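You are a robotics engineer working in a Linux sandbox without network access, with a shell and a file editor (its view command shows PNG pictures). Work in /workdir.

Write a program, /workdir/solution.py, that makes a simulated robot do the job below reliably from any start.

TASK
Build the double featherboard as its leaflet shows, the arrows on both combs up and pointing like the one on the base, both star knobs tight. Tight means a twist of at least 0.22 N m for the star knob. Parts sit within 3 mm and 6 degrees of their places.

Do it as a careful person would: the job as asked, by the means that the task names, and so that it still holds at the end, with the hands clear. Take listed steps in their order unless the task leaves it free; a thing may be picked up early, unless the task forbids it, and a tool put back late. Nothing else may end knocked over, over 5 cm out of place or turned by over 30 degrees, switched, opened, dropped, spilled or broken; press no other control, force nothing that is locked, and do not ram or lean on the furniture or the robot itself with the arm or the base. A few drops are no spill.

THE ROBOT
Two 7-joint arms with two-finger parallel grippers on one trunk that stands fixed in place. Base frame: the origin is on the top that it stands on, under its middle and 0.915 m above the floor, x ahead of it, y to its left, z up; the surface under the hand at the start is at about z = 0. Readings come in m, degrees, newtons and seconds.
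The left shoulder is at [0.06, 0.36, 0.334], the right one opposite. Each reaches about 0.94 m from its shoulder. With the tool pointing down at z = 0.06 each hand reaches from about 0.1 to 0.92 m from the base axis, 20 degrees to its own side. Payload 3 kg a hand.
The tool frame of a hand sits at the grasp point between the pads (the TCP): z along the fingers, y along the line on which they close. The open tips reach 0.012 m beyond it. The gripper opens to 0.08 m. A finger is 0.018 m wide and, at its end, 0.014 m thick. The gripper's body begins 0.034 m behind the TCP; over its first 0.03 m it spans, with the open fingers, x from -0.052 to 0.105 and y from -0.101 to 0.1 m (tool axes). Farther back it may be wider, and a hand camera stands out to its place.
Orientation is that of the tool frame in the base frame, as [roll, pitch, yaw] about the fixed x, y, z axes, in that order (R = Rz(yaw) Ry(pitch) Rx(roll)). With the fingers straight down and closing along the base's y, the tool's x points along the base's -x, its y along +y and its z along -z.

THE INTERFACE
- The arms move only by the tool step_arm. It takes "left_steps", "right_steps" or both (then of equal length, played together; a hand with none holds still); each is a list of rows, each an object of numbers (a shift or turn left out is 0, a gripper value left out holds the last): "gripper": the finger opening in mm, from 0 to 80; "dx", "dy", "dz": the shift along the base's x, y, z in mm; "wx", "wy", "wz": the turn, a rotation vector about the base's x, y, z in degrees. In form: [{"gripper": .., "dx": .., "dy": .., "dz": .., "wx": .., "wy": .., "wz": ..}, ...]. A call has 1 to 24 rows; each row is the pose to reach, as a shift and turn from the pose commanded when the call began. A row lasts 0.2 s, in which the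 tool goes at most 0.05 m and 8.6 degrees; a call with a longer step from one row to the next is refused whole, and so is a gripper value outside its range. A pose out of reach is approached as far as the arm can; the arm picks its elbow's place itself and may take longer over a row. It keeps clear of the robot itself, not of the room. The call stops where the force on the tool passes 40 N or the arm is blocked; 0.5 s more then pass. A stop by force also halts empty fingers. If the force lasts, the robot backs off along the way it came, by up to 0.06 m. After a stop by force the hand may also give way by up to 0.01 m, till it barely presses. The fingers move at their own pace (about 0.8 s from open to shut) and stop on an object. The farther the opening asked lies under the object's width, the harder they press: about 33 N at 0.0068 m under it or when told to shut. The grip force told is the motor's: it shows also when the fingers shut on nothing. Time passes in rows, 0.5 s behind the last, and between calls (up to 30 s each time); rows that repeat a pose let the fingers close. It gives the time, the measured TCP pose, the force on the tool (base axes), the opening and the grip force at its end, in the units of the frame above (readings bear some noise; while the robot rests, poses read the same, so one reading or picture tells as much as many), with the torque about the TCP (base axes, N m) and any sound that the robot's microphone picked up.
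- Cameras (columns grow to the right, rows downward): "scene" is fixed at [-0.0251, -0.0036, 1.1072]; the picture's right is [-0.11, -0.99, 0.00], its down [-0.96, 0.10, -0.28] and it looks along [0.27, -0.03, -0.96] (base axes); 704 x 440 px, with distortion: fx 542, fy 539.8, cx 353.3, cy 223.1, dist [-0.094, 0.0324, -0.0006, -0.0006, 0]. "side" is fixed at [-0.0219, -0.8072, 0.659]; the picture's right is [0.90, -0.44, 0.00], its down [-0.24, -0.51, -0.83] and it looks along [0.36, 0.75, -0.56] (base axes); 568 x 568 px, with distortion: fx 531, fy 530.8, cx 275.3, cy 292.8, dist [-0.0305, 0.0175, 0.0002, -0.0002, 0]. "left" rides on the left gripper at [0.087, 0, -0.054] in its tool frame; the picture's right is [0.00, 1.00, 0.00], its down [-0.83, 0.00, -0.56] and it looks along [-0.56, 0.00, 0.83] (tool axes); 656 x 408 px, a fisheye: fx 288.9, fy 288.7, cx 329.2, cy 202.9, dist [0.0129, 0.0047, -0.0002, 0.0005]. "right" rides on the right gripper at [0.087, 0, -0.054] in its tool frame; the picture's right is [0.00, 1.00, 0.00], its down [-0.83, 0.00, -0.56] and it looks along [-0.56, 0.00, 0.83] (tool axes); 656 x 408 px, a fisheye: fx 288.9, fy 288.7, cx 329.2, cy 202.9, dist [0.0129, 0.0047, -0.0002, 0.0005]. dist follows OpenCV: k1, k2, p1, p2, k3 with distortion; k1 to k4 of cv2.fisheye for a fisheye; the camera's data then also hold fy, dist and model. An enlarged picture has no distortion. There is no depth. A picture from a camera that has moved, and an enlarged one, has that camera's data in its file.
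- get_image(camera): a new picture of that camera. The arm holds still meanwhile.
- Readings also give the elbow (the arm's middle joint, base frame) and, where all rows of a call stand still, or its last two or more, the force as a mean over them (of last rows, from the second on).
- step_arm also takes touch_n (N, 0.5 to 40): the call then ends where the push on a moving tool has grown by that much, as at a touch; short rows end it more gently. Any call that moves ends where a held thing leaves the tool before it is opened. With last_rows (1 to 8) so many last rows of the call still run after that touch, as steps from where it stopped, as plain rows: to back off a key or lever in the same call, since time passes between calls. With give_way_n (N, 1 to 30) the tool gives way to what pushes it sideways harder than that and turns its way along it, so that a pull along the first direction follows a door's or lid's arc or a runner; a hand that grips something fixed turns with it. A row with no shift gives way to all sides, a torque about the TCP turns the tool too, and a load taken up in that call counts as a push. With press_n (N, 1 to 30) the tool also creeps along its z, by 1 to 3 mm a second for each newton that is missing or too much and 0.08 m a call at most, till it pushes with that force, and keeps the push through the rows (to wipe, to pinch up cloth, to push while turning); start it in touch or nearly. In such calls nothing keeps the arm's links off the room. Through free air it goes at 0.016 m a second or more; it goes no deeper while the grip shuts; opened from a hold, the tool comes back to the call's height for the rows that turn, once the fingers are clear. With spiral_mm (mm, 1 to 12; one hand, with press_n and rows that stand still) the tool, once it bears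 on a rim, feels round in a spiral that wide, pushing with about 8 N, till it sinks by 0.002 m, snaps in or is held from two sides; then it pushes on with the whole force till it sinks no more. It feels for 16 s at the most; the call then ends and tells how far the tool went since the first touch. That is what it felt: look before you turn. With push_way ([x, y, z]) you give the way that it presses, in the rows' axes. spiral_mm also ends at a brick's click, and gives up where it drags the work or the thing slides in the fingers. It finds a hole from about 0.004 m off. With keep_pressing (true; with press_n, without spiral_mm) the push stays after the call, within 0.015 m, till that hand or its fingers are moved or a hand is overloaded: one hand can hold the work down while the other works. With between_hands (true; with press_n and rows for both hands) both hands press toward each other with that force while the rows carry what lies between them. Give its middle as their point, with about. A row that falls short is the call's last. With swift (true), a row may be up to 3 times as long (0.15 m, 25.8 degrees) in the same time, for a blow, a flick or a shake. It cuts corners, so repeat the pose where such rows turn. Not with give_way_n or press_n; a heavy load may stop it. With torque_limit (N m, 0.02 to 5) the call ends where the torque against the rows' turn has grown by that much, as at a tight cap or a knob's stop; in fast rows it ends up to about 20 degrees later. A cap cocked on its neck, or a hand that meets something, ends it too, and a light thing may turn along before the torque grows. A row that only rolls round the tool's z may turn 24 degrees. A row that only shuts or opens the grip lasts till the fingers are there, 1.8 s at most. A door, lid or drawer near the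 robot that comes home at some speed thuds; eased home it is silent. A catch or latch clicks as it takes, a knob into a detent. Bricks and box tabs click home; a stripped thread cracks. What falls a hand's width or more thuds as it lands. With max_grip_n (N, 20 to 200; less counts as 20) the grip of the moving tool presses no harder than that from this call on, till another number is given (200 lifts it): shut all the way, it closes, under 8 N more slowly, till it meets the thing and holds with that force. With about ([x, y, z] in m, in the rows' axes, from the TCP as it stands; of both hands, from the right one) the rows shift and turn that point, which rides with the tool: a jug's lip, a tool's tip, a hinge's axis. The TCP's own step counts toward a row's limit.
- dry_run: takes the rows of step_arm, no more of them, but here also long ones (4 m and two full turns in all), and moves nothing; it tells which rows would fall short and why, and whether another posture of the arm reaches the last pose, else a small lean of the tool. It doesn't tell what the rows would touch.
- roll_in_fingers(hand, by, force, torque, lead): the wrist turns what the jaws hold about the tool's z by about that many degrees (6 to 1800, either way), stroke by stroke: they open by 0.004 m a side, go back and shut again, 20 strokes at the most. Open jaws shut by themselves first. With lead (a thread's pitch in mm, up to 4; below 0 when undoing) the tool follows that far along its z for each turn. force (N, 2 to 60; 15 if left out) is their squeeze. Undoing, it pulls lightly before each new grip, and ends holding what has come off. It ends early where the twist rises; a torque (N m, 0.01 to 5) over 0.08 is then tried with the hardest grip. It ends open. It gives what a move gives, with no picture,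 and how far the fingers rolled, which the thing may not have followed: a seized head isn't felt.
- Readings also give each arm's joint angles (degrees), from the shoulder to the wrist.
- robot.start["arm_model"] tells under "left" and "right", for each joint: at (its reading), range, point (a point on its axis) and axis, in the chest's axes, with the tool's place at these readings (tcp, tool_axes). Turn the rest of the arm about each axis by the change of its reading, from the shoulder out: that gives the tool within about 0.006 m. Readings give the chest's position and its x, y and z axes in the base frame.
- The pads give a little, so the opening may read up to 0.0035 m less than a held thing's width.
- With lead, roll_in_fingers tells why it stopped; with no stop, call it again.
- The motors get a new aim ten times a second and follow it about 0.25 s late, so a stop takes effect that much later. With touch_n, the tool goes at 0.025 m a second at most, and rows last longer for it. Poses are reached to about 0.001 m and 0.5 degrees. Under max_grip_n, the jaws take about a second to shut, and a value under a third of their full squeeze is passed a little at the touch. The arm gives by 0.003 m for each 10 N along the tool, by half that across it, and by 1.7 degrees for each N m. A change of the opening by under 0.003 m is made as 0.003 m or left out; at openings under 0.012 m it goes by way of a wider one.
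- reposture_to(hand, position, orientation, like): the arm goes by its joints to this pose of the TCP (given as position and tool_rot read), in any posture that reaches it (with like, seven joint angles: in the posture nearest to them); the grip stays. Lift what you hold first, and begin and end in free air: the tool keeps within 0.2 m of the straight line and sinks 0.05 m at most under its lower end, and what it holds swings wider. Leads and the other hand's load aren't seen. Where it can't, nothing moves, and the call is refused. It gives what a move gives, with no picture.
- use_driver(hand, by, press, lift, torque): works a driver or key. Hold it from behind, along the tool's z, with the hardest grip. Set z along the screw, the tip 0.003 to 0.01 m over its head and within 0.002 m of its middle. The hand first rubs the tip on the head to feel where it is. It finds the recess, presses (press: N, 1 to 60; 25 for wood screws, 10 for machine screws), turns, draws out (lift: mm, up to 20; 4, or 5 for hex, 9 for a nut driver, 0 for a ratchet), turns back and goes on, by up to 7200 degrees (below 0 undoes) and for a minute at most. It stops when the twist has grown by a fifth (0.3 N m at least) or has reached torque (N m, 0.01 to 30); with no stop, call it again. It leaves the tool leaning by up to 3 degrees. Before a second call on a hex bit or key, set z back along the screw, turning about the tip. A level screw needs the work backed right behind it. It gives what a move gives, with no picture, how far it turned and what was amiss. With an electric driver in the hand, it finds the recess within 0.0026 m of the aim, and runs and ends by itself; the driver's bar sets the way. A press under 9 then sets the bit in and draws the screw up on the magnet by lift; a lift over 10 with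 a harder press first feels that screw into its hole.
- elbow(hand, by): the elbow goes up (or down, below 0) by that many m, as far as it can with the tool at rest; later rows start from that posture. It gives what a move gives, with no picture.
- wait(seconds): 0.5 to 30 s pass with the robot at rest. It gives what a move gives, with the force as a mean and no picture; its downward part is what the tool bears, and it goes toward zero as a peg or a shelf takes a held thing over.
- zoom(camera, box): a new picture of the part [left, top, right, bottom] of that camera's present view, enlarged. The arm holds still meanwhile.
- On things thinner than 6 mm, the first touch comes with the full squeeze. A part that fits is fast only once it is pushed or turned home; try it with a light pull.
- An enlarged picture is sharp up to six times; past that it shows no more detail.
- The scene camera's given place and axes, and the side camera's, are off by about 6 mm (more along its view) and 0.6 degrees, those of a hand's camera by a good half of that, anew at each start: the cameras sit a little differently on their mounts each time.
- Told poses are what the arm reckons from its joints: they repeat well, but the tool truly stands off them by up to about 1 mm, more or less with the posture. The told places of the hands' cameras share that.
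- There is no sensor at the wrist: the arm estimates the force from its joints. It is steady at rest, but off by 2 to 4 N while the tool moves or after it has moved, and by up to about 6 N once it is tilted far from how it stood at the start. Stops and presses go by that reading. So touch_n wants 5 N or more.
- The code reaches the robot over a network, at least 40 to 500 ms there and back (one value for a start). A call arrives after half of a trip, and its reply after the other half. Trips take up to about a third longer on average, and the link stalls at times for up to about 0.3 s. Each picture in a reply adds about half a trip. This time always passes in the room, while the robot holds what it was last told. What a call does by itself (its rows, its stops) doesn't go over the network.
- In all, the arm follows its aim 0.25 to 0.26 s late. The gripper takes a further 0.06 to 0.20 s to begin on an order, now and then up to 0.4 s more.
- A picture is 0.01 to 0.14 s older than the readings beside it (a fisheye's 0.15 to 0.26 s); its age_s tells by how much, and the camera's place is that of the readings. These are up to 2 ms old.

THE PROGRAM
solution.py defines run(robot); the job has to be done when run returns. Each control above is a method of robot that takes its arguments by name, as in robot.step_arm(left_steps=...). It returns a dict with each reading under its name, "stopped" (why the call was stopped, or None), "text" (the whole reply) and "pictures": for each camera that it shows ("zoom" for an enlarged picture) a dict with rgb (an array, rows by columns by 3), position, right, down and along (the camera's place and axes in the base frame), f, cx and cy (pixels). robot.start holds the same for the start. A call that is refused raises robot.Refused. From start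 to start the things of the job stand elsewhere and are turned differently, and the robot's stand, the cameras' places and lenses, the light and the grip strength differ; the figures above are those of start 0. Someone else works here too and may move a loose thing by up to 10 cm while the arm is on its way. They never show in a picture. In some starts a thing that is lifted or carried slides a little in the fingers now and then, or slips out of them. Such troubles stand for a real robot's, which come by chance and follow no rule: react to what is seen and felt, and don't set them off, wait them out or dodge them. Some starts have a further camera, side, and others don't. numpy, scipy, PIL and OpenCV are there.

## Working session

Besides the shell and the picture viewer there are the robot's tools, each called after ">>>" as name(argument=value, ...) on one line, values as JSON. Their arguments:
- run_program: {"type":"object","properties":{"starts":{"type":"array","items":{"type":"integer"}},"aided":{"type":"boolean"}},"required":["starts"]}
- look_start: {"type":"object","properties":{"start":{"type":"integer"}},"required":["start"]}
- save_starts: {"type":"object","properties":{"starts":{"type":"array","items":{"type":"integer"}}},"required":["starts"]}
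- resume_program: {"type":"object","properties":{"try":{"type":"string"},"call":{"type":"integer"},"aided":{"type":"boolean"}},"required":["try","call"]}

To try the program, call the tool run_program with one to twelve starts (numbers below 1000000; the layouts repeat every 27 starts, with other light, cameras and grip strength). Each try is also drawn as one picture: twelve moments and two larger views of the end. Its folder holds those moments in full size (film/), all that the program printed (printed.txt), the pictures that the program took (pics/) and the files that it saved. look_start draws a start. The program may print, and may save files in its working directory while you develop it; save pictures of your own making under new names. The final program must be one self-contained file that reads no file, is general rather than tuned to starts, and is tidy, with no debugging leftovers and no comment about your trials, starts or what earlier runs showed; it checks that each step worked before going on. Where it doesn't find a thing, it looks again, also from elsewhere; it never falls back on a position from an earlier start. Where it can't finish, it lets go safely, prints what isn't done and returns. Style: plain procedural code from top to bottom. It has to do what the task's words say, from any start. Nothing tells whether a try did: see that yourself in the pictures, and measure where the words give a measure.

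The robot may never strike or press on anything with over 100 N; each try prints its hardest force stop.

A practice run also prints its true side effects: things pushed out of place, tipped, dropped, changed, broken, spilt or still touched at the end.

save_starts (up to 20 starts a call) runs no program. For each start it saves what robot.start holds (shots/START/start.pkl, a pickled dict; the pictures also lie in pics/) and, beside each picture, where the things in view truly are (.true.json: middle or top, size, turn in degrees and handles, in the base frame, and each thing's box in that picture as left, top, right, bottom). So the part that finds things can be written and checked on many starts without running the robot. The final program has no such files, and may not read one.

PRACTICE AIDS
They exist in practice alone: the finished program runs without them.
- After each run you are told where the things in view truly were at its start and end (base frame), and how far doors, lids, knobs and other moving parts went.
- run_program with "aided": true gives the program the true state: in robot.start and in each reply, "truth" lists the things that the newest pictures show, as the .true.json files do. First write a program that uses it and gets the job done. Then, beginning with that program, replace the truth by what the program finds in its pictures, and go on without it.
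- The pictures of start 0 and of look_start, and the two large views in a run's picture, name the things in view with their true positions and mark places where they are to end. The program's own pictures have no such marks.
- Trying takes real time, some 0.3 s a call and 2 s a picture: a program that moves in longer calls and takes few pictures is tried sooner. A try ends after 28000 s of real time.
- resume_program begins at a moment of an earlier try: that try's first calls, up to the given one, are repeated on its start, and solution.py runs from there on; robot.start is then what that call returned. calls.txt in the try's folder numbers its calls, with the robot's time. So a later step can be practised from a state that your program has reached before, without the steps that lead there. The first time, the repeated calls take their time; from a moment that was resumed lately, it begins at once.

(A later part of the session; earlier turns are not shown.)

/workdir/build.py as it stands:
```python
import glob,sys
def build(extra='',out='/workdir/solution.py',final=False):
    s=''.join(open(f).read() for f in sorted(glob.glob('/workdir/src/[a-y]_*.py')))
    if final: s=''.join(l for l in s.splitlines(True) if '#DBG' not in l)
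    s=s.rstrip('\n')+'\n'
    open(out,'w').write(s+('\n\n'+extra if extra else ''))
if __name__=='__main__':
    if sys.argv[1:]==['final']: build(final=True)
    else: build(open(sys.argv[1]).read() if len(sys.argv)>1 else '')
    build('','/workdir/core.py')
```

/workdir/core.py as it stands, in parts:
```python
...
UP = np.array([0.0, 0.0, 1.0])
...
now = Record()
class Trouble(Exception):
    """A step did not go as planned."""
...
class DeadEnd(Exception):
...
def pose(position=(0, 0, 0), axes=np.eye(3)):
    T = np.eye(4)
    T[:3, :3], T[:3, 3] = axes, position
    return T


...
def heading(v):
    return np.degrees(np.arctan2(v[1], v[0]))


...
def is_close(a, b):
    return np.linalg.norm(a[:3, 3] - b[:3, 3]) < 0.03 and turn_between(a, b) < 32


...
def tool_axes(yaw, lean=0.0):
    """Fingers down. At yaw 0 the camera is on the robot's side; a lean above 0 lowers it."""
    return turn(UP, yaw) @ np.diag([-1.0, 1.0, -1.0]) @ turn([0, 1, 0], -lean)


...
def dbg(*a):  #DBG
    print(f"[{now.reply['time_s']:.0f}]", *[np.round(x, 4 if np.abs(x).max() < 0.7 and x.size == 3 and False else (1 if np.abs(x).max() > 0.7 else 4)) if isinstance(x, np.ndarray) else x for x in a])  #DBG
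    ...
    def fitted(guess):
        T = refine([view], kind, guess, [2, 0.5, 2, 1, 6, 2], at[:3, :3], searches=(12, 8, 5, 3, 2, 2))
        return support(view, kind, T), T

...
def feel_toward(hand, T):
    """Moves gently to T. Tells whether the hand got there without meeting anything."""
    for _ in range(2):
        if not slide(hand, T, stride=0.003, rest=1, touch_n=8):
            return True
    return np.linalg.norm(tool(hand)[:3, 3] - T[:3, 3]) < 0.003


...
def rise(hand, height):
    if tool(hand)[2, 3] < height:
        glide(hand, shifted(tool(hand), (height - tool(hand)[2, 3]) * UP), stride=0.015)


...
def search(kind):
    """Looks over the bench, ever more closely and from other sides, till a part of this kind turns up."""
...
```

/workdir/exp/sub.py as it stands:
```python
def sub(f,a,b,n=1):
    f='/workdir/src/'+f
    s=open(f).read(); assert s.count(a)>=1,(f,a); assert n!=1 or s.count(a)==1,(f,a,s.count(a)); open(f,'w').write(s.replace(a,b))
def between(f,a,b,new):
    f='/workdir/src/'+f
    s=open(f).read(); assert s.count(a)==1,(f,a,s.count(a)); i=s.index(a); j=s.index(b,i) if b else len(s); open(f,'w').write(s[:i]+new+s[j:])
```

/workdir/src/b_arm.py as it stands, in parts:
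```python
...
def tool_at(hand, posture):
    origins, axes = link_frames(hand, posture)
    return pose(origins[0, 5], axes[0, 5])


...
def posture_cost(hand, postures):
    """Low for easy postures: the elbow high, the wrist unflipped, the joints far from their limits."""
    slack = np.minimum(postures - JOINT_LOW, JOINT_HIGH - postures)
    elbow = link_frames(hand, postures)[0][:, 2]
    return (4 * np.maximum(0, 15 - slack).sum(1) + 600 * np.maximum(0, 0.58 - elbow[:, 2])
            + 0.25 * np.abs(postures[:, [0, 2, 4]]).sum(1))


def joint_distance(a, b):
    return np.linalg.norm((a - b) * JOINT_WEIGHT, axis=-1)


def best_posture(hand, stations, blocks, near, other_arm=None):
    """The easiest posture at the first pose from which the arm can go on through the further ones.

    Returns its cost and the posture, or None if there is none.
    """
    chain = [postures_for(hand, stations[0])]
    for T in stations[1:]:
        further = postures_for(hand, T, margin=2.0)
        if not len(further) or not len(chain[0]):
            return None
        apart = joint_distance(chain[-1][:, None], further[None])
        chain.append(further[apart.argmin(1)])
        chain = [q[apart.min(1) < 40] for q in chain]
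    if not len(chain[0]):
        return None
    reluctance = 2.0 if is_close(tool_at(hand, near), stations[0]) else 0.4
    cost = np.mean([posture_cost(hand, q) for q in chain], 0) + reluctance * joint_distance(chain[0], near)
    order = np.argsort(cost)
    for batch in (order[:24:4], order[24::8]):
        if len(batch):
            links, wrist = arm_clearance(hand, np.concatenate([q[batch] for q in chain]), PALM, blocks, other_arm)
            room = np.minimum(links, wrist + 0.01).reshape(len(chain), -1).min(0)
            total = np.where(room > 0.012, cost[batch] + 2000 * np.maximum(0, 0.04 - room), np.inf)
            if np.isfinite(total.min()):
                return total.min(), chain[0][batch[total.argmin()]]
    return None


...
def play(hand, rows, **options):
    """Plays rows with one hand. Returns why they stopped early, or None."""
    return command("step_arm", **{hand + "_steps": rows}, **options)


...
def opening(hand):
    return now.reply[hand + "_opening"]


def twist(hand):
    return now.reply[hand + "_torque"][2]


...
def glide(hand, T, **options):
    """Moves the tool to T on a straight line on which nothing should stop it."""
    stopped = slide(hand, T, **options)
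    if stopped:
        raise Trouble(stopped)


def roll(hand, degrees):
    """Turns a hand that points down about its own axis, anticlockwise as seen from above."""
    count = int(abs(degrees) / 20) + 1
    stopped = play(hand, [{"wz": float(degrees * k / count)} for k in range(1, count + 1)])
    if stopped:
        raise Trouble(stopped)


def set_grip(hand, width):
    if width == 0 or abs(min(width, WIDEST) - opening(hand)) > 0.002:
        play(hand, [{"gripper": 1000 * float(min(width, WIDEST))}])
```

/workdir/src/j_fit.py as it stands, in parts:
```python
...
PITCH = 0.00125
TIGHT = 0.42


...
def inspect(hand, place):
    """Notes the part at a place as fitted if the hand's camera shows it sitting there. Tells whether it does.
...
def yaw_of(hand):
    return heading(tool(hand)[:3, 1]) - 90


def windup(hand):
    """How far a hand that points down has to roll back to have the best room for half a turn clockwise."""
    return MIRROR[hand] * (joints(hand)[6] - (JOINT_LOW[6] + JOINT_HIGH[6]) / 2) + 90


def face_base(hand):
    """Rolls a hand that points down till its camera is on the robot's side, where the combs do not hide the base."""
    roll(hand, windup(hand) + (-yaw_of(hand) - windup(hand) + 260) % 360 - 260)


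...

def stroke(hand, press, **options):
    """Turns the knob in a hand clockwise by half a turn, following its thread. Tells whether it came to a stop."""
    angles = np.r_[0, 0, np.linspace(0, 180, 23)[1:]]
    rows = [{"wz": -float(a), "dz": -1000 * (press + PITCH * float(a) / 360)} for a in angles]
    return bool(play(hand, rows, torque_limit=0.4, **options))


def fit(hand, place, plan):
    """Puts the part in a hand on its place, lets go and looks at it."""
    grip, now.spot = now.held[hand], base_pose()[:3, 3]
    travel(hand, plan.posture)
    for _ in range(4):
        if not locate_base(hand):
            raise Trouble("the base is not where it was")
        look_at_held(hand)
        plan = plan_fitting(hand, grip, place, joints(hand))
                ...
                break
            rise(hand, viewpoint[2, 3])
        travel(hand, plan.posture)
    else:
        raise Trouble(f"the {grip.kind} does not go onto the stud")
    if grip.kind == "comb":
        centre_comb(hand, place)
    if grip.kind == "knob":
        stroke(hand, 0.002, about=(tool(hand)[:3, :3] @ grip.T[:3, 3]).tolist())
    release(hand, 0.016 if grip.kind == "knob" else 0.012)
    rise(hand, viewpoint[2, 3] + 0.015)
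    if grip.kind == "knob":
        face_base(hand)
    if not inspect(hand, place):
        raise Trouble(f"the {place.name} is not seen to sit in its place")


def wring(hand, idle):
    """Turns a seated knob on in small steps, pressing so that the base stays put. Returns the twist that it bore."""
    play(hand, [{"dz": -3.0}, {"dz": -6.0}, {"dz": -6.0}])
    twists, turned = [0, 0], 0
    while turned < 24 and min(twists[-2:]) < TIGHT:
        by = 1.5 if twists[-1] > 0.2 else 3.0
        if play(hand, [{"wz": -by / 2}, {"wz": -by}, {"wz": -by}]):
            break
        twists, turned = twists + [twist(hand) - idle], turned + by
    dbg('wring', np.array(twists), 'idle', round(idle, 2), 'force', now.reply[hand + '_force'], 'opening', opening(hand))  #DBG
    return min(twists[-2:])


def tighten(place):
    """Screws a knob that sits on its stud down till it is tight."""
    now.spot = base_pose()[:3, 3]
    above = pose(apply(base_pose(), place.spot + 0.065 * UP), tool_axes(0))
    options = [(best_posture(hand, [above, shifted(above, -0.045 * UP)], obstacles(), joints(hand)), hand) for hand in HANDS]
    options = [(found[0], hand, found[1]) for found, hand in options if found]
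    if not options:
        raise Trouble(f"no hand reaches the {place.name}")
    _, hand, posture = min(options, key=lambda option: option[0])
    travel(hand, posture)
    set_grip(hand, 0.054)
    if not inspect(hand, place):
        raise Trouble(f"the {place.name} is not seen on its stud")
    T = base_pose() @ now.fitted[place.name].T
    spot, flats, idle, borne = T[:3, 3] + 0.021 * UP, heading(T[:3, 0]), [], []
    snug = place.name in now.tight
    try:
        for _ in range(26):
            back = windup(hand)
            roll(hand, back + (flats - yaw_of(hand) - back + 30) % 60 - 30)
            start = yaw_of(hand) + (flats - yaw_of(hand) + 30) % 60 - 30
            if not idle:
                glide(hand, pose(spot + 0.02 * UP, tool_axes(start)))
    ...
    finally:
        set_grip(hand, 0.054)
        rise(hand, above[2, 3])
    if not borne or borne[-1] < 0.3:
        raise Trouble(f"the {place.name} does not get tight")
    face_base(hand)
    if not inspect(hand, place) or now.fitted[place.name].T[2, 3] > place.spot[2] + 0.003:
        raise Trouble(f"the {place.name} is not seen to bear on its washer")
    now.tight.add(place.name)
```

```bash
cd /workdir && cut -c1-220 runs/023_start56/printed.txt | head -120
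```

```text
[4] scan left [0.331 0.186 0.012] [('comb', [414, 235, 28], 179, 0.54), ('comb', [284, 234, 27], 2, 0.77), ('base', [287, -1, 28], 0, 0.48), ('spacer', [379, 123, 22], 8, 0.88), ('spacer', [488, 90, 22], 1, 0.67)]
[23] scan right [ 0.3335 -0.251   0.012 ] [('comb', [414, 235, 28], 179, 0.54), ('comb', [284, 234, 27], 2, 0.77), ('base', [287, -1, 28], 0, 0.48), ('spacer', [379, 123, 22], 8, 0.88), ('spacer', [488, 90, 22], 1, 0.67)
[23] plan right comb plan_fitting lean 10 yaw -270 cost 20 143
[36] hover right comb 0.78 then 0.78 colour True at [0.2843 0.2353 0.0261] moved [ 0.6  0.9 -1. ] tilt 0
[44] grasp right comb True opening 0.0554 off [-0.5261  0.1746 -0.0003]
[48] base right 0.56 at [0.3104 0.0002 0.0116] moved [ 0.5  1.  -0.5] yaw 0.1
[48] held right comb 0.68 0.68 shift [ 0.3838 -0.4357  0.0119] turn [ 0.6711  0.3228 -0.2196]
[48] fitting right yaw 0 drop 0.0 cost 36
[52] over the stud [-0.9 -0.1  5.3]
[55] lowered [ 0.   0.4 70.7] None
[63] seated [-0.6  0.4 15.4] goal 0.016 stopped in row 9 (right hand): the force on the tool changed by as much as was asked; the commanded pose now lies on the row's line, as far along as the tool got
[63] base right 0.57 at [0.3106 0.0003 0.0118] moved [0.162  0.1426 0.2097] yaw 0.0
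[63] held right comb 0.64 0.64 shift [-0.2306 -0.3448 -0.4017] turn [-0.6011  0.0359  0.3401]
[63] centre [-0.5  0.5 15.8] -0.03229730374459286
[66] base right 0.46 at [ 0.3108 -0.0002  0.0119] moved [ 0.2009 -0.4929  0.024 ] yaw 0.1
[66] inspect right lower comb 0.80 True off [-0.4  1.   2.8] tilt 12.9 yaw -0.1
[66] plan left spacer plan_fitting lean 1 yaw -60 cost 14 124
[72] hover left spacer 0.84 then 0.82 colour True at [0.3796 0.1238 0.022 ] moved [0.3 1.1 0. ] tilt 0
[72] plan left spacer plan_fitting lean 0 yaw 15 cost 0 88
[77] hover left spacer 0.88 then 0.87 colour True at [0.3787 0.1239 0.022 ] moved [-0.9  0.   0. ] tilt 0
[86] grasp left spacer True opening 0.0211 off [ 0.0569 -0.2315  0.3952]
[90] base left 0.46 at [0.3102 0.0001 0.012 ] moved [-0.5386  0.2861  0.1953] yaw 0.5
[90] held left spacer 0.76 0.76 shift [-0.8 -0.   0.3] turn [ 0.0179  0.6465 -0.0008]
[90] fitting left yaw 0 drop 0.002 cost 76
[94] over the stud [-0.3 -0.3  5.2]
[96] lowered [ 0.1 44.6 71.4] None
[101] seated [ 0.2 44.4 30. ] goal 0.032 None
[104] base left 0.46 at [ 0.3098 -0.0003  0.0123] moved [-0.4332 -0.3796  0.2633] yaw 0.2
[104] inspect left first spacer 0.68 True off [-0.4402 -0.0373 -0.2851] tilt 0.1 yaw -0.0
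[104] plan left spacer plan_fitting lean 0 yaw -45 cost 3 99
[108] hover left spacer 0.87 then 0.86 colour True at [0.4886 0.0905 0.022 ] moved [ 1.   0.4 -0. ] tilt 0
[108] plan left spacer plan_fitting lean 0 yaw 0 cost 0 81
[112] hover left spacer 0.84 then 0.83 colour True at [0.4878 0.0901 0.022 ] moved [-0.8 -0.3 -0. ] tilt 0
[120] grasp left spacer True opening 0.0211 off [0.1072 0.1263 0.0927]
[124] base left 0.35 at [ 0.3098 -0.0002  0.0122] moved [ 0.0397  0.0617 -0.1216] yaw 0.1
[124] held left spacer 0.78 0.78 shift [-0.2118  0.2791 -0.0175] turn [ 0.0525  0.1182 -0.0004]
[124] fitting left yaw 0 drop 0.002 cost 57
[129] over the stud [-0.1 -0.2  5.6]
[132] lowered [  0.2 -45.2  71.4] None
[136] seated [  0.7 -45.2  30.4] goal 0.032 None
[139] base left 0.37 at [ 0.3097 -0.0006  0.0121] moved [-0.0779 -0.4    -0.0701] yaw -0.1
[139] inspect left second spacer 0.64 True off [ 0.7 -0.   0.3] tilt 0.2 yaw 0.0
[139] plan left comb plan_handover lean 1 yaw -90 cost 0 246
[147] hover left comb 0.69 then 0.69 colour True at [0.416  0.2354 0.0273] moved [ 2.1  0.6 -0.5] tilt 180
[147] plan left comb plan_handover lean 0 yaw -90 cost 30 229
[151] hover left comb 0.71 then 0.71 colour True at [0.4165 0.2358 0.0273] moved [ 0.5087  0.4143 -0.0433] tilt 180
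[162] grasp left comb True opening 0.0554 off [ 0.2351  0.1075 -0.0992]
[173] held left comb 0.50 0.58 shift [1.2 0.3 0.2] turn [ 0.198  -0.3619 -0.0608]
[181] grasp right comb True opening 0.0554 off [0.6494 0.4583 0.0079]
[188] base right 0.36 at [ 0.3106 -0.0003  0.0118] moved [ 0.9  0.3 -0.3] yaw 0.1
[188] held right comb 0.67 0.67 shift [ 0.9 -0.8  1.3] turn [-0.1216  0.1465 -0.0532]
[188] fitting right yaw 0 drop 0.0 cost 18
[193] over the stud [-0.2 -0.1  5.2]
[196] lowered [-1.5  0.4 70.8] None
[199] seated [-0.8  0.7 49.5] goal 0.05 None
[199] base right 0.56 at [ 0.3105 -0.0001  0.0119] moved [-0.1822  0.2228  0.072 ] yaw 0.2
[199] held right comb 0.57 0.57 shift [ 0.1373  0.1859 -0.0687] turn [-0.0917 -0.0789  0.0236]
[199] centre [-0.9  0.4 49.5] 0.00020694045648052275
[203] base right 0.56 at [ 0.3103 -0.      0.0122] moved [-0.2121  0.0851  0.3388] yaw 0.1
[203] inspect right upper comb 0.71 True off [0.2 0.3 2.7] tilt 16.2 yaw -0.1
[203] plan left washer plan_fitting lean 0 yaw -180 cost 21 262
[213] hover left washer 0.78 then 0.77 colour True at [ 0.2706 -0.2362  0.021 ] moved [ 1.8 -2.2  0. ] tilt 0
[221] grasp left washer True opening 0.0231 off [ 0.6859 -0.0609 -0.2035]
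[229] base left 0.31 at [ 0.3103 -0.0003  0.0119] moved [ 0.0155 -0.2589 -0.3595] yaw 0.5
[229] held left washer 0.76 0.76 shift [ 0.4404 -0.0312 -0.1602] turn [-0.5636 -0.0374 -0.0017]
[229] fitting left yaw 0 drop 0.006 cost 161
[233] over the stud [-0.2  0.6  5. ]
[235] lowered [-0.1 45.  71.2] None
[237] seated [ 0.2 44.9 69.1] goal 0.07 None
[239] base left 0.47 at [ 0.3101 -0.0002  0.012 ] moved [-0.1242  0.1355  0.1618] yaw 0.3
[239] inspect left first washer 0.31 True off [1.4 0.1 1.1] tilt 7.0 yaw -0.0
[239] plan right washer plan_fitting lean 0 yaw -15 cost 22 224
[245] hover right washer 0.73 then 0.71 colour True at [ 0.3592 -0.2345  0.021 ] moved [ 0.3252 -0.5302  0.0284] tilt 0
[253] grasp right washer True opening 0.0228 off [ 0.1  0.3 -0.8]
[259] base right 0.35 at [0.3095 0.0006 0.012 ] moved [-0.7  0.8 -0. ] yaw 0.0
[259] held right washer 0.82 0.82 shift [-0.1393  0.1967  0.3678] turn [ 0.415   0.2202 -0.0062]
[259] fitting right yaw 0 drop 0.006 cost 139
[262] over the stud [ 0.2 -0.1  5.3]
[265] lowered [  0.3 -45.2  71. ] None
[266] seated [  0.3 -45.3  69. ] goal 0.07 None
[269] base right 0.48 at [ 0.3095 -0.0002  0.0117] moved [-0.  -0.9 -0.3] yaw -0.1
[269] inspect right second washer 0.45 True off [1.1 0.5 0.4] tilt 6.8 yaw -0.0
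[269] plan left knob plan_fitting lean 1 yaw -74 cost 0 149
[277] hover left knob 0.49 then 0.41 colour True at [ 0.3052 -0.2881  0.024 ] moved [ 2.6 -2.9  0.5] tilt 0
[286] grasp left knob True opening 0.0353 off [ 0.0388 -0.5827  0.4905]
[291] base left 0.38 at [ 0.3098 -0.0006  0.012 ] moved [ 0.3326 -0.3647  0.3594] yaw 0.3
[291] held left knob 0.41 0.49 shift [ 1.8 -0.2 -0.2] turn [ 0.2625  0.2975 -0.683 ]
[291] fitting left yaw 0 drop 0 cost 17
[297] over the stud [ 0.6 -0.   4.9]
[299] lowered [  0.7 -44.9  73.2] stopped in row 10 (left hand): the force on the tool changed by as much as was asked; the commanded pose now lies on the row's line, as far along as the tool got
[310] base left 0.38 at [ 0.3099 -0.0011  0.0123] moved [ 0.1038 -0.5183  0.2382] yaw -0.6
[310] inspect left first knob 0.56 True off [0.3 1.1 6.8] tilt 0.3 yaw 46.7
[313] base left 0.44 at [ 0.3095 -0.0007  0.0122] moved [-0.3702  0.378  -0.1166] yaw -0.1
[313] inspect left first knob 0.55 True off [0.3 0.4 6.8] tilt 0.2 yaw 46.1
[325] stroke left -14 -194 snug False z 0.073 opening 0.0353 twist -0.01 [3.2, 0.9, 14.0]
[338] stroke left -14 -194 snug False z 0.0723 opening 0.0353 twist 0.03 [1.9, 5.0, 15.8]
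[350] stroke left -14 -194 snug False z 0.0717 opening 0.0353 twist -0.02 [2.4, 4.6, 14.7]
[364] stroke left -14 -195 snug False z 0.0711 opening 0.0353 twist -0.1 [1.8, 4.3, 15.3]
[378] stroke left -15 -195 snug False z 0.0705 opening 0.0353 twist 0.11 [5.8, 1.2, 14.6]
[390] stroke left -15 -195 snug False z 0.0698 opening 0.0353 twist 0.01 [6.7, -1.1, 12.9]
[401] STOP step_arm stopped in row 9 (left hand): the torque grew by the amount asked; the commanded pose is now the measured one
[401] stroke left -15 -63 snug True z 0.0692 opening 0.0353 twist 0.12 [-0.5, -0.5, 2.1]
[421] wring [0.     0.     0.1756 0.1056 0.2356 0.2556 0.2056 0.2256 0.2756 0.2556 0.1956 0.2456 0.3356 0.2456] idle -0.1 force [-3.6, 5.6, 17.3] opening 0.0356
[421] stroke left -3 -28 snug True z 0.069 opening 0.0356 twist 0.15 [-3.6, 5.6, 17.3]
[438] wring [0.    0.    0.247 0.277 0.187 0.327 0.257 0.097 0.137 0.067 0.187 0.167] idle -0.06 force [-2.9, 6.2, 18.1] opening 0.0356
[438] stroke left -28 -52 snug True z 0.0689 opening 0.0356 twist 0.11 [-2.9, 6.2, 18.1]
[454] wring [ 0.      0.      0.0609  0.1009 -0.0091 -0.1991 -0.1491 -0.1191  0.0709  0.0109] idle -0.06 force [0.1, 5.9, 16.1] opening 0.0356
[454] stroke left -52 -75 snug False z 0.0689 opening 0.0356 twist -0.05 [0.1, 5.9, 16.1]
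[467] stroke left -15 -196 snug False z 0.0688 opening 0.0353 twist 0.03 [6.9, -4.3, 13.8]
[479] stroke left -16 -196 snug False z 0.0682 opening 0.0353 twist -0.05 [9.2, -3.7, 11.7]
[495] STOP step_arm stopped in row 24 (left hand): the torque grew by the amount asked; the commanded pose is now the measured one
[495] stroke left -16 -195 snug True z 0.0675 opening 0.0353 twist 0.14 [0.7, 1.4, 0.9]
[512] wring [ 0.     0.     0.058 -0.042  0.038  0.068  0.108 -0.072 -0.162 -0.012] idle -0.08 force [-0.4, 3.2, 16.5] opening 0.0353
[512] stroke left -15 -39 snug False z 0.0669 opening 0.0353 twist -0.09 [-0.4, 3.2, 16.5]
[524] STOP step_arm stopped in row 24 (left hand): the torque grew by the amount asked; the commanded pose is now the measured one
[524] stroke left -39 -208 snug True z 0.0668 opening 0.0353 twist 0.21 [0.7, 0.7, 2.3]
At the first knob: the first knob does not get tight
[536] scan right [ 0.3099 -0.0011  0.012 ] [('knob', [418, -234, 23], 3, 0.68), ('base', [287, -1, 28], 0, 0.68)]
[546] base right 0.58 at [ 0.31   -0.001   0.0123] moved [ 0.1255 -0.5558  0.3875] yaw -0.1
[546] inspect right first knob 0.53 True off [ 0.459   0.6791 -0.1355] tilt 0.3 yaw 32.0
```

View /workdir/runs/023_start56/film.png

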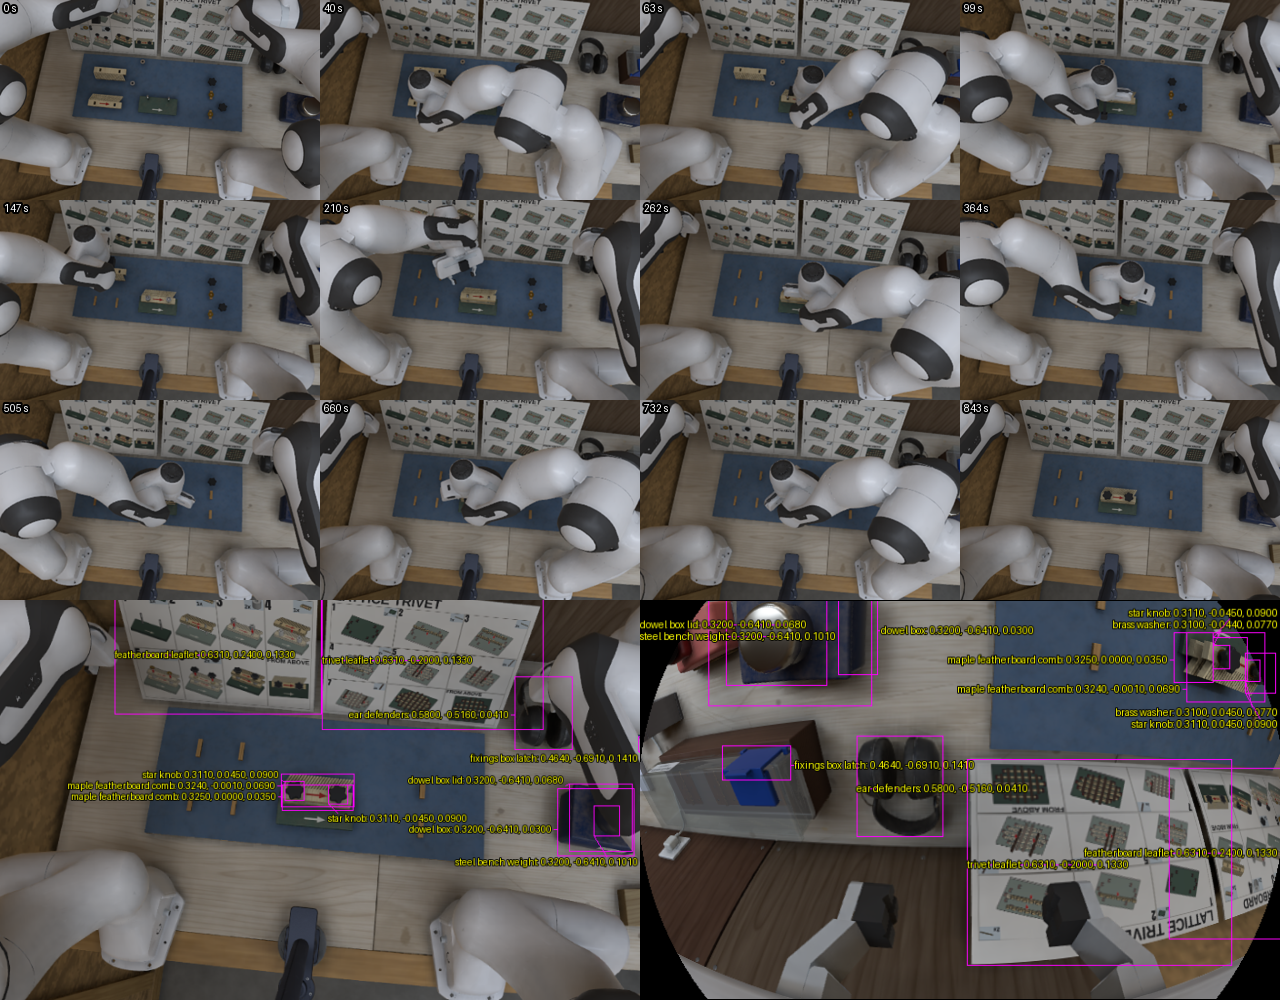

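```bash
cd /workdir && cut -c1-220 runs/023_start56/printed.txt | sed -n 120,150p; grep -n "step_arm" runs/023_start56/calls.txt | sed -n '200,215p' | cut -c1-250; ls runs/023_start56 | head -20; du -sh runs
```

```text
[546] inspect right first knob 0.53 True off [ 0.459   0.6791 -0.1355] tilt 0.3 yaw 32.0
[549] base right 0.47 at [ 0.3105 -0.0009  0.0118] moved [ 0.4634  0.1192 -0.4763] yaw 0.1
[549] inspect right first knob 0.56 True off [ 0.0984  0.2111 -0.2357] tilt 0.2 yaw 31.8
[560] STOP step_arm stopped in row 12 (right hand): the torque grew by the amount asked; the commanded pose is now the measured one
[560] stroke right -148 -222 snug True z 0.0656 opening 0.0353 twist -0.45 [1.4, 0.7, 1.7]
[568] wring [0.     0.     0.4633 0.4233] idle -0.01 force [-0.7, -7.9, 19.5] opening 0.0356
[568] stroke right -162 -166 snug True z 0.0653 opening 0.0356 twist 0.41 [-0.7, -7.9, 19.5]
[574] base right 0.49 at [ 0.3102 -0.0009  0.0118] moved [-0.2733  0.0438 -0.0004] yaw 0.7
[574] inspect right first knob 0.60 True off [-0.1694  0.1859 -0.4721] tilt 0.2 yaw 14.4
[574] plan right knob plan_fitting lean 2 yaw -21 cost 0 56
[579] hover right knob 0.51 then 0.50 colour True at [ 0.4186 -0.2345  0.024 ] moved [ 0.2 -0.8  0.6] tilt 0
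[579] plan right knob plan_fitting lean 0 yaw 38 cost 0 70
[584] hover right knob 0.55 then 0.47 colour True at [ 0.4183 -0.2353  0.024 ] moved [-0.3 -0.8 -0. ] tilt 0
[584] plan right knob plan_fitting lean 0 yaw -22 cost 0 65
[588] hover right knob 0.51 then 0.50 colour True at [ 0.4184 -0.2347  0.024 ] moved [0.1473 0.6385 0.0122] tilt 0
[598] grasp right knob True opening 0.0356 off [ 0.0612  0.1781 -0.5892]
[604] base right 0.46 at [ 0.3099 -0.0007  0.0117] moved [-0.3171  0.1032 -0.1409] yaw 0.5
[604] held right knob 0.49 0.57 shift [-0.4125  0.0359  0.6271] turn [-0.1944 -0.2722 -0.1326]
[604] fitting right yaw 0 drop 0 cost 20
[612] over the stud [-0.4  0.2  5.2]
[614] lowered [ 0.4 45.5 73.3] None
[623] base right 0.40 at [ 0.3102 -0.0008  0.0118] moved [ 0.3515 -0.1018  0.1416] yaw 0.9
[623] inspect right second knob 0.59 True off [0.1 0.4 6.5] tilt 0.1 yaw 17.9
[626] base right 0.57 at [ 0.3102 -0.0004  0.0115] moved [ 0.0058  0.425  -0.2867] yaw 0.8
[626] inspect right second knob 0.60 True off [0.  0.  6.8] tilt 0.1 yaw 18.0
[640] stroke right -161 19 snug False z 0.0723 opening 0.0356 twist 0.08 [-0.2, -3.5, 14.3]
[654] stroke right -161 18 snug False z 0.0717 opening 0.0356 twist 0.03 [1.2, -7.5, 14.2]
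[667] stroke right -162 18 snug False z 0.071 opening 0.0356 twist -0.05 [3.7, -3.5, 11.4]
[679] stroke right -162 18 snug False z 0.0704 opening 0.0356 twist -0.23 [1.5, -5.0, 11.7]
[690] STOP step_arm stopped in row 11 (right hand): the torque grew by the amount asked; the commanded pose is now the measured one
[690] stroke right -162 -226 snug True z 0.0698 opening 0.0356 twist -0.05 [2.6, 0.6, 2.6]
293:293 484.1 s step_arm
294:294 485.8 s step_arm
295:295 494.6 s step_arm
296:296 495.9 s step_arm
297:297 498.5 s step_arm
298:298 499.7 s step_arm
299:299 501.2 s step_arm
300:300 502.3 s step_arm
301:301 503.5 s step_arm
302:302 504.7 s step_arm
303:303 505.9 s step_arm
304:304 507.1 s step_arm
305:305 508.2 s step_arm
306:306 509.4 s step_arm
307:307 510.6 s step_arm
308:308 511.8 s step_arm
calls.txt
film
film.png
pics
printed.txt
solution.py
v001_36_hover.jpg
v001_36_hover.pkl
v002_48_base.jpg
v002_48_base.pkl
v003_48_held.jpg
v003_48_held.pkl
v004_63_base.jpg
v004_63_base.pkl
v005_63_held.jpg
v005_63_held.pkl
v006_66_base.jpg
v006_66_base.pkl
v007_66_inspect.jpg
v007_66_inspect.pkl
1.9G	runs
```

```bash
cd /workdir/exp && df -h /workdir | tail -1 && cat > e1.py <<'EOF'
from sub import *
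sub('b_arm.py','''    reluctance = 2.0 if is_close(tool_at(hand, near), stations[0]) else 0.4
    cost = np.mean([posture_cost(hand, q) for q in chain], 0) + reluctance * joint_distance(chain[0], near)
''','''    change = joint_distance(chain[0], near)
    cost = np.mean([posture_cost(hand, q) for q in chain], 0)
    cost += 2.0 * change - 40 if is_close(tool_at(hand, near), stations[0]) else 0.4 * change
''')
between('j_fit.py','def stroke(','def fit(','''def stroke(hand, press, limit, **options):
    """Turns the knob in a hand clockwise by half a turn, following its thread. Tells whether it came to a stop."""
    angles = np.r_[0, 0, np.linspace(0, 180, 23)[1:]]
    rows = [{"wz": -float(a), "dz": -1000 * (press + PITCH * float(a) / 360)} for a in angles]
    return bool(play(hand, rows, torque_limit=limit, **options))


''')
sub('j_fit.py','stroke(hand, 0.002, about=','stroke(hand, 0.002, 0.6, about=')
sub('j_fit.py','TIGHT = 0.42\n','TIGHT = 0.22\n')
between('j_fit.py','def wring(','def tighten','''def wring(hand, idle):
    """Turns a knob on in small steps, pressing so that the base stays put. Tells whether it proves tight.

    The twist reading is rough, so on its own it has to be well over what is asked. The surer sign is that the knob
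    prises the fingers apart, which takes about twice that twist.
    """
    play(hand, [{"dz": -3.0}, {"dz": -6.0}, {"dz": -6.0}])
    twists, openings, is_tight = [0.0] * 6, [opening(hand)], False
    for _ in range(12):
        stopped = play(hand, [{"wz": -1.0}, {"wz": -2.0}, {"wz": -2.0}])
        twists.append(twist(hand) - idle)
        openings.append(opening(hand))
        prised = openings[-1] - min(openings) > 0.0008 and twists[-1] > TIGHT
        is_tight = prised or min(twists[-2:]) > 3 * TIGHT or np.mean(twists[-6:]) > 2 * TIGHT
        if is_tight or stopped:
            break
    dbg('wring', is_tight, (100 * np.array(twists[6:])).round().astype(int), (1e4 * np.array(openings)).round().astype(int), 'idle', round(idle, 2), 'force', now.reply[hand + '_force'], now.reply[hand + '_grasp_force'])  #DBG
    return is_tight


''')
between('j_fit.py','    spot, flats, idle, borne','    now.tight.add','''    spot, flats, idle = T[:3, 3] + 0.021 * UP, heading(T[:3, 0]), []
    to_go, is_snug, is_tight = now.fitted[place.name].T[2, 3] - place.spot[2], place.name in now.tight, False
    try:
        for _ in range(30):
            back = windup(hand)
            roll(hand, back + (flats - yaw_of(hand) - back + 30) % 60 - 30)
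            start = yaw_of(hand) + (flats - yaw_of(hand) + 30) % 60 - 30
            if not idle:
                glide(hand, pose(spot + 0.02 * UP, tool_axes(start)))
            if not feel_toward(hand, pose(spot, tool_axes(start))):
                raise Trouble(f"the fingers do not get round the {place.name}")
            idle.append(twist(hand))
            set_grip(hand, 0)
            if not 0.032 < opening(hand) < 0.042:
                raise Trouble(f"the fingers got no hold of the {place.name}")
            if is_snug:
                is_snug, is_tight = False, wring(hand, np.mean(idle + [0]))
            else:
                is_snug = stroke(hand, 0.005, 0.65 if to_go > 0.0015 else 0.35)
            flats = yaw_of(hand)
            dbg('stroke', hand, round(start), round(flats), 'snug', is_snug, 'to go', round(1000 * to_go, 1), 'opening', opening(hand), 'twist', twist(hand), now.reply[hand + '_force'])  #DBG
            sunk = PITCH * ((start - flats + 90) % 360 - 90) / 360
            spot, to_go = spot - sunk * UP, to_go - sunk
            set_grip(hand, 0.054)
            if is_tight or to_go < -0.002:
                break
    finally:
        set_grip(hand, 0.054)
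        rise(hand, above[2, 3])
    face_base(hand)
    if not is_tight:
        raise Trouble(f"the {place.name} does not get tight")
    if not inspect(hand, place) or now.fitted[place.name].T[2, 3] > place.spot[2] + 0.002:
        raise Trouble(f"the {place.name} is not seen to bear on its washer")
''')
EOF
python3 e1.py && cd .. && python3 build.py && cat > brief.py <<'EOF'
"""Prints the notable lines of a run's log."""
import sys,re,glob
for n in sys.argv[1:]:
  for f in sorted(glob.glob(f'/workdir/runs/{n}*/printed.txt')):
    print('==',f.split('/')[-2])
    for l in open(f):
        l=re.sub(r'\s+',' ',l).strip(); w=l.split(' ')
        keep=True
        if l.startswith('['):
            k=w[1]; nums=lambda key:[float(x) for x in re.search(key+r' \[([^\]]*)\]',l).group(1).split()]
            if k=='base': keep=float(w[3])<0.28 or max(map(abs,nums('moved')))>2
            elif k=='held': keep=float(w[5])<0.45 or max(map(abs,nums('shift')))>2.2 or max(map(abs,nums('turn')))>4
            elif k=='hover': keep=float(w[4])<0.42 or max(map(abs,nums('moved')))>4 or int(w[-1]) not in(0,180)
            elif k=='plan': keep=w[4]!='plan_fitting' and w[3]!='comb' or int(w[6])>12
            elif k=='grasp': keep=w[4]!='True' or max(map(abs,nums('off')))>2
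            elif k=='inspect': keep=w[6]!='True' or float(w[5])<0.36
            elif k=='stroke': keep=False
            elif k in('fitting','over','lowered','seated'): keep=False
            elif k=='centre': keep=abs(nums('centre')[0]+0.6)>1.6
            elif k=='STOP': keep='torque grew' not in l
            elif k=='scan': l=l.replace("'","").replace(', ',',')
        if keep: print(l[:(400 if ' scan ' in l else 200)])
EOF
python3 brief.py 023
```

```text
/dev/vda        252G  3.4G   78G   5% /
== 023_start56
[4] scan left [0.331 0.186 0.012] [(comb,[414,235,28],179,0.54),(comb,[284,234,27],2,0.77),(base,[287,-1,28],0,0.48),(spacer,[379,123,22],8,0.88),(spacer,[488,90,22],1,0.67)]
[23] scan right [ 0.3335 -0.251 0.012 ] [(comb,[414,235,28],179,0.54),(comb,[284,234,27],2,0.77),(base,[287,-1,28],0,0.48),(spacer,[379,123,22],8,0.88),(spacer,[488,90,22],1,0.67),(knob,[303,-285,24],2,0.85),(washer,[359,-234,21],0,0.83),(knob,[418,-234,23],3,0.68),(washer,[269,-234,21],0,0.94)]
[239] inspect left first washer 0.31 True off [1.4 0.1 1.1] tilt 7.0 yaw -0.0
[421] wring [0. 0. 0.1756 0.1056 0.2356 0.2556 0.2056 0.2256 0.2756 0.2556 0.1956 0.2456 0.3356 0.2456] idle -0.1 force [-3.6, 5.6, 17.3] opening 0.0356
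[438] wring [0. 0. 0.247 0.277 0.187 0.327 0.257 0.097 0.137 0.067 0.187 0.167] idle -0.06 force [-2.9, 6.2, 18.1] opening 0.0356
[454] wring [ 0. 0. 0.0609 0.1009 -0.0091 -0.1991 -0.1491 -0.1191 0.0709 0.0109] idle -0.06 force [0.1, 5.9, 16.1] opening 0.0356
[512] wring [ 0. 0. 0.058 -0.042 0.038 0.068 0.108 -0.072 -0.162 -0.012] idle -0.08 force [-0.4, 3.2, 16.5] opening 0.0353
At the first knob: the first knob does not get tight
[536] scan right [ 0.3099 -0.0011 0.012 ] [(knob,[418,-234,23],3,0.68),(base,[287,-1,28],0,0.68)]
[568] wring [0. 0. 0.4633 0.4233] idle -0.01 force [-0.7, -7.9, 19.5] opening 0.0356
[705] wring [ 0. 0. 0.11 0.17 0.08 0.08 0.15 0.15 0.14 -0.09] idle -0.1 force [1.9, -1.6, 14.9] opening 0.0353
[808] wring [0. 0. 0.2 0.4 0.4 0.4 0.3 0.3 0.4 0.7 0.6] idle -0.11 force [2.9, -7.3, 15.1] opening 0.0366
[833] wring [0. 0. 0.335 0.445 0.395 0.465 0.465] idle -0.06 force [2.4, -7.3, 11.4] opening 0.0366
The featherboard is built and both knobs are tight.
```

>>> run_program(starts=[57,60])

```text
start 57: the program ran to its end; ended at 882 s after 479 calls; force stops 0; side effects: none; picture: runs/024_start57/film.png
truly, at the start (base frame, m): maple featherboard comb middle [0.235, 0.284, 0.027], turned -90.0 degrees; aluminium spacer middle [0.169, 0.116, 0.022], turned -87.0 degrees; brass washer middle [0.22, -0.185, 0.021], turned 180.0 degrees; maple featherboard comb middle [0.365, 0.284, 0.027], turned -90.0 degrees; aluminium spacer middle [0.332, -0.081, 0.022], turned 117.0 degrees; brass washer middle [0.31, -0.185, 0.021], turned 180.0 degrees; star knob middle [0.266, -0.37, 0.018], turned 76.0 degrees; star knob middle [0.384, -0.023, 0.024], turned -150.0 degrees; trivet leaflet middle [0.581, -0.15, 0.133],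 turned -90.0 degrees; ear defenders middle [0.53, -0.466, 0.041], turned -90.0 degrees; featherboard leaflet middle [0.581, 0.29, 0.133], turned -90.0 degrees; fixings box latch middle [0.414, -0.641, 0.141], turned to 0.0 degrees (shut 0.0, open 100.0); steel bench weight middle [0.27, -0.591, 0.101], turned -90.0 degrees; dowel box lid middle [0.27, -0.591, 0.068], turned -96.0 degrees; hinge middle [0.48, -0.695, 0.093], turned -90.0 degrees; dowel box middle [0.27, -0.591, 0.03], turned -96.0 degrees
truly, at the end (base frame, m): maple featherboard comb middle [0.274, 0.051, 0.035], turned -90.0 degrees; aluminium spacer middle [0.26, 0.006, 0.052], turned -116.0 degrees; brass washer middle [0.26, 0.007, 0.077], turned -102.0 degrees; maple featherboard comb middle [0.276, 0.05, 0.069], turned -91.0 degrees; aluminium spacer middle [0.26, 0.096, 0.052], turned 13.0 degrees; brass washer middle [0.259, 0.096, 0.077], turned -151.0 degrees; star knob middle [0.26, 0.096, 0.09], turned -66.0 degrees; star knob middle [0.26, 0.006, 0.09], turned 162.0 degrees; fixings box latch middle [0.414, -0.641, 0.141], turned to 0.0 degrees (shut 0.0, open 100.0); ear defenders middle [0.53, -0.466, 0.041], turned -90.0 degrees; featherboard leaflet middle [0.581, 0.29, 0.133], turned -90.0 degrees; steel bench weight middle [0.27, -0.591, 0.101], turned -90.0 degrees; dowel box lid middle [0.27, -0.591, 0.068], turned -96.0 degrees; hinge middle [0.48, -0.695, 0.093], turned -90.0 degrees; dowel box middle [0.27, -0.591, 0.03], turned -96.0 degrees; trivet leaflet middle [0.581, -0.15, 0.133], turned -90.0 degrees
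truly, parts that move: fixings box latch turns from 0 (shut) to 100 (open) degrees: 0 at the start, 0 to 0 on the way, 0 at the end
s far along as the tool got
[683] base left 0.55 at [0.2575 0.0517 0.0121] moved [-0.5048 -0.3123  0.6401] yaw -0.6
[683] inspect left second knob 0.64 True off [0.2 0.2 5.7] tilt 0.4 yaw -6.3
[686] base left 0.67 at [0.258  0.0517 0.012 ] moved [ 0.5479  0.0695 -0.0818] yaw 0.1
[686] inspect left second knob 0.64 True off [ 0.3 -0.1  6. ] tilt 0.4 yaw -6.9
[698] stroke left -7 -187 snug False to go 6.0 opening 0.0355 twist 0.11 [0.2, 4.4, 13.3]
[711] stroke left -7 -187 snug False to go 5.4 opening 0.0355 twist -0.02 [3.3, 6.2, 10.0]
[723] stroke left -7 -187 snug False to go 4.8 opening 0.0355 twist -0.06 [2.3, 1.8, 12.2]
[735] stroke left -7 -187 snug False to go 4.1 opening 0.0355 twist -0.03 [-2.4, 3.1, 11.3]
[747] stroke left -7 -188 snug False to go 3.5 opening 0.0355 twist 0.03 [0.1, 1.7, 12.6]
[760] stroke left -8 -188 snug False to go 2.9 opening 0.0355 twist 0.1 [-0.2, 4.0, 14.6]
[772] stroke left -8 -188 snug False to go 2.3 opening 0.0355 twist 0.0 [1.0, 2.3, 13.2]
[785] stroke left -8 -188 snug False to go 1.6 opening 0.0355 twist -0.02 [-0.4, 1.1, 12.7]
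[800] stroke left -8 -189 snug False to go 1.0 opening 0.0355 twist 0.12 [3.5, 4.3, 11.8]
[812] stroke left -9 -189 snug False to go 0.4 opening 0.0355 twist -0.02 [1.2, 6.5, 15.2]
[828] stroke left -9 -189 snug False to go -0.2 opening 0.0355 twist 0.07 [4.5, 2.4, 10.1]
[838] STOP step_arm stopped in row 6 (left hand): the torque grew by the amount asked; the commanded pose is now the measured one
[838] stroke left -9 -33 snug True to go -0.9 opening 0.0355 twist 0.01 [-1.5, -1.0, -1.7]
[848] wring True [30 29 43 67] [355 355 358 362 363] idle -0.03 force [0.0, 2.8, 9.4] 19.9
[848] stroke left -33 -40 snug False to go -0.9 opening 0.0363 twist 0.64 [0.0, 2.8, 9.4]
[852] base left 0.62 at [0.2578 0.0513 0.0121] moved [-0.1733 -0.4787  0.0974] yaw -0.5
[852] inspect left second knob 0.56 True off [ 0.1  0.7 -0.8] tilt 0.5 yaw 24.5
[855] base left 0.63 at [0.2586 0.0512 0.0119] moved [ 0.7 -0.1 -0.2] yaw -0.4
[855] inspect left first knob 0.53 True off [ 0.4  0.7 -0.7] tilt 0.5 yaw 19.4
[872] wring True [10 32 52 50 60 64] [355 357 360 360 360 360 362] idle 0.02 force [1.3, 1.5, 14.0] 19.8
[872] stroke left -41 -52 snug False to go -0.7 opening 0.0362 twist 0.65 [1.3, 1.5, 14.0]
[876] base left 0.59 at [0.2589 0.051  0.0119] moved [ 0.3036 -0.1325  0.024 ] yaw -0.9
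[876] inspect left first knob 0.57 True off [ 0.5  0.7 -0.9] tilt 0.5 yaw 12.9
The featherboard is built and both knobs are tight.

start 60: the program ran to its end; ended at 1128 s after 579 calls; force stops 0; side effects: none; picture: runs/024_start60/film.png
truly, at the start (base frame, m): maple featherboard comb middle [0.285, 0.234, 0.027], turned -90.0 degrees; aluminium spacer middle [0.335, -0.404, 0.011], turned -175.0 degrees; brass washer middle [0.27, -0.235, 0.021], turned 180.0 degrees; maple featherboard comb middle [0.415, 0.234, 0.027], turned -90.0 degrees; aluminium spacer middle [0.414, 0.112, 0.022], turned -52.0 degrees; brass washer middle [0.36, -0.235, 0.021], turned 180.0 degrees; star knob middle [0.431, -0.274, 0.024], turned 50.0 degrees; star knob middle [0.241, -0.317, 0.024], turned 80.0 degrees; trivet leaflet middle [0.631, -0.2, 0.133], turned -90.0 degrees; featherboard leaflet middle [0.631, 0.245, 0.133], turned -89.0 degrees; ear defenders middle [0.58, -0.516, 0.041], turned -90.0 degrees; blue kit board middle [0.36, 0.0, 0.01], turned -90.0 degrees; fixings box latch middle [0.464, -0.691, 0.141], turned to 0.0 degrees (shut 0.0, open 100.0); featherboard base middle [0.287, 0.0, 0.051], turned -90.0 degrees
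truly, at the end (base frame, m): maple featherboard comb middle [0.328, 0.001, 0.035], turned -92.0 degrees; aluminium spacer middle [0.313, -0.043, 0.052], turned 133.0 degrees; brass washer middle [0.316, 0.046, 0.077], turned -169.0 degrees; maple featherboard comb middle [0.326, 0.0, 0.069], turned -93.0 degrees; aluminium spacer middle [0.317, 0.046, 0.052], turned -48.0 degrees; brass washer middle [0.313, -0.043, 0.077], turned -168.0 degrees; star knob middle [0.313, -0.043, 0.09], turned 30.0 degrees; star knob middle [0.316, 0.047, 0.09], turned 167.0 degrees; fixings box latch middle [0.464, -0.691, 0.141], turned to 0.0 degrees (shut 0.0, open 100.0); steel bench weight middle [0.32, -0.641, 0.101], turned -90.0 degrees; ear defenders middle [0.58, -0.516, 0.041], turned -90.0 degrees; dowel box lid middle [0.32, -0.641, 0.068], turned -96.0 degrees; featherboard leaflet middle [0.631, 0.245, 0.133], turned -89.0 degrees; trivet leaflet middle [0.631, -0.2, 0.133], turned -90.0 degrees; dowel box middle [0.32, -0.641, 0.03], turned -96.0 degrees; hinge middle [0.53, -0.745, 0.093], turned -90.0 degrees
truly, parts that move: fixings box latch turns from 0 (shut) to 100 (open) degrees: 0 at the start, 0 to 0 on the way, 0 at the end
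0.0033 0.0122] moved [-0.3432  0.35    0.3486] yaw -0.5
[920] inspect left second knob 0.57 True off [ 0.1 -0.2  6.2] tilt 0.4 yaw 54.2
[924] base left 0.54 at [0.3118 0.0032 0.0121] moved [ 0.4684 -0.1028 -0.0253] yaw 0.2
[924] inspect left second knob 0.57 True off [ 0.2 -0.2  6.4] tilt 0.3 yaw 53.4
[936] stroke left -6 -186 snug False to go 6.4 opening 0.035 twist -0.04 [0.6, 6.0, 21.5]
[949] stroke left -6 -186 snug False to go 5.7 opening 0.035 twist -0.11 [4.4, 10.8, 21.7]
[961] stroke left -6 -186 snug False to go 5.1 opening 0.035 twist -0.03 [4.3, 7.5, 15.8]
[973] stroke left -6 -186 snug False to go 4.5 opening 0.035 twist -0.09 [2.2, 7.1, 23.4]
[986] stroke left -6 -187 snug False to go 3.9 opening 0.035 twist -0.09 [-4.9, 9.2, 22.4]
[999] stroke left -7 -187 snug False to go 3.2 opening 0.035 twist -0.22 [7.4, 6.3, 21.2]
[1011] stroke left -7 -187 snug False to go 2.6 opening 0.0353 twist -0.18 [1.3, 6.0, 22.2]
[1023] stroke left -7 -187 snug False to go 2.0 opening 0.0353 twist -0.17 [1.7, 8.3, 26.5]
[1036] stroke left -7 -188 snug False to go 1.3 opening 0.0353 twist -0.31 [5.2, 2.4, 18.5]
[1050] stroke left -8 -188 snug False to go 0.7 opening 0.0353 twist -0.16 [2.5, 8.0, 22.0]
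[1063] stroke left -8 -188 snug False to go 0.1 opening 0.0353 twist 0.01 [0.2, 8.2, 21.1]
[1072] STOP step_arm stopped in row 5 (left hand): the torque grew by the amount asked; the commanded pose is now the measured one
[1072] stroke left -8 -22 snug True to go -0.5 opening 0.0353 twist -0.23 [-0.7, 1.7, 4.1]
[1092] wring True [21 36 24 43 38 43 41 36 38 59 51] [353 353 353 353 353 353 353 353 353 353 353 353] idle -0.19 force [-0.2, 4.9, 21.3] 36.8
[1092] stroke left -22 -42 snug False to go -0.6 opening 0.0353 twist 0.32 [-0.2, 4.9, 21.3]
[1096] base left 0.52 at [0.3112 0.0032 0.0122] moved [-0.6007 -0.0574  0.0724] yaw 0.2
[1096] inspect left second knob 0.55 True off [ 0.2 -0.1 -0.8] tilt 0.4 yaw 19.1
[1099] base left 0.48 at [0.3115 0.002  0.0121] moved [ 0.3 -1.2 -0.2] yaw -0.2
[1099] inspect left first knob 0.58 True off [ 0.1  0.9 -0.5] tilt 0.4 yaw 9.9
[1116] wring True [44 26 51 77 62 68] [356 356 356 356 356 356 356] idle -0.05 force [3.0, 3.3, 17.1] 37.5
[1116] stroke left -50 -61 snug False to go -0.5 opening 0.0356 twist 0.63 [3.0, 3.3, 17.1]
[1120] base left 0.51 at [0.3143 0.0009 0.0123] moved [ 2.7 -1.1  0.2] yaw -2.4
[1120] inspect left first knob 0.62 True off [ 0.1  1.1 -0.5] tilt 0.4 yaw 2.3
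The featherboard is built and both knobs are tight.
```

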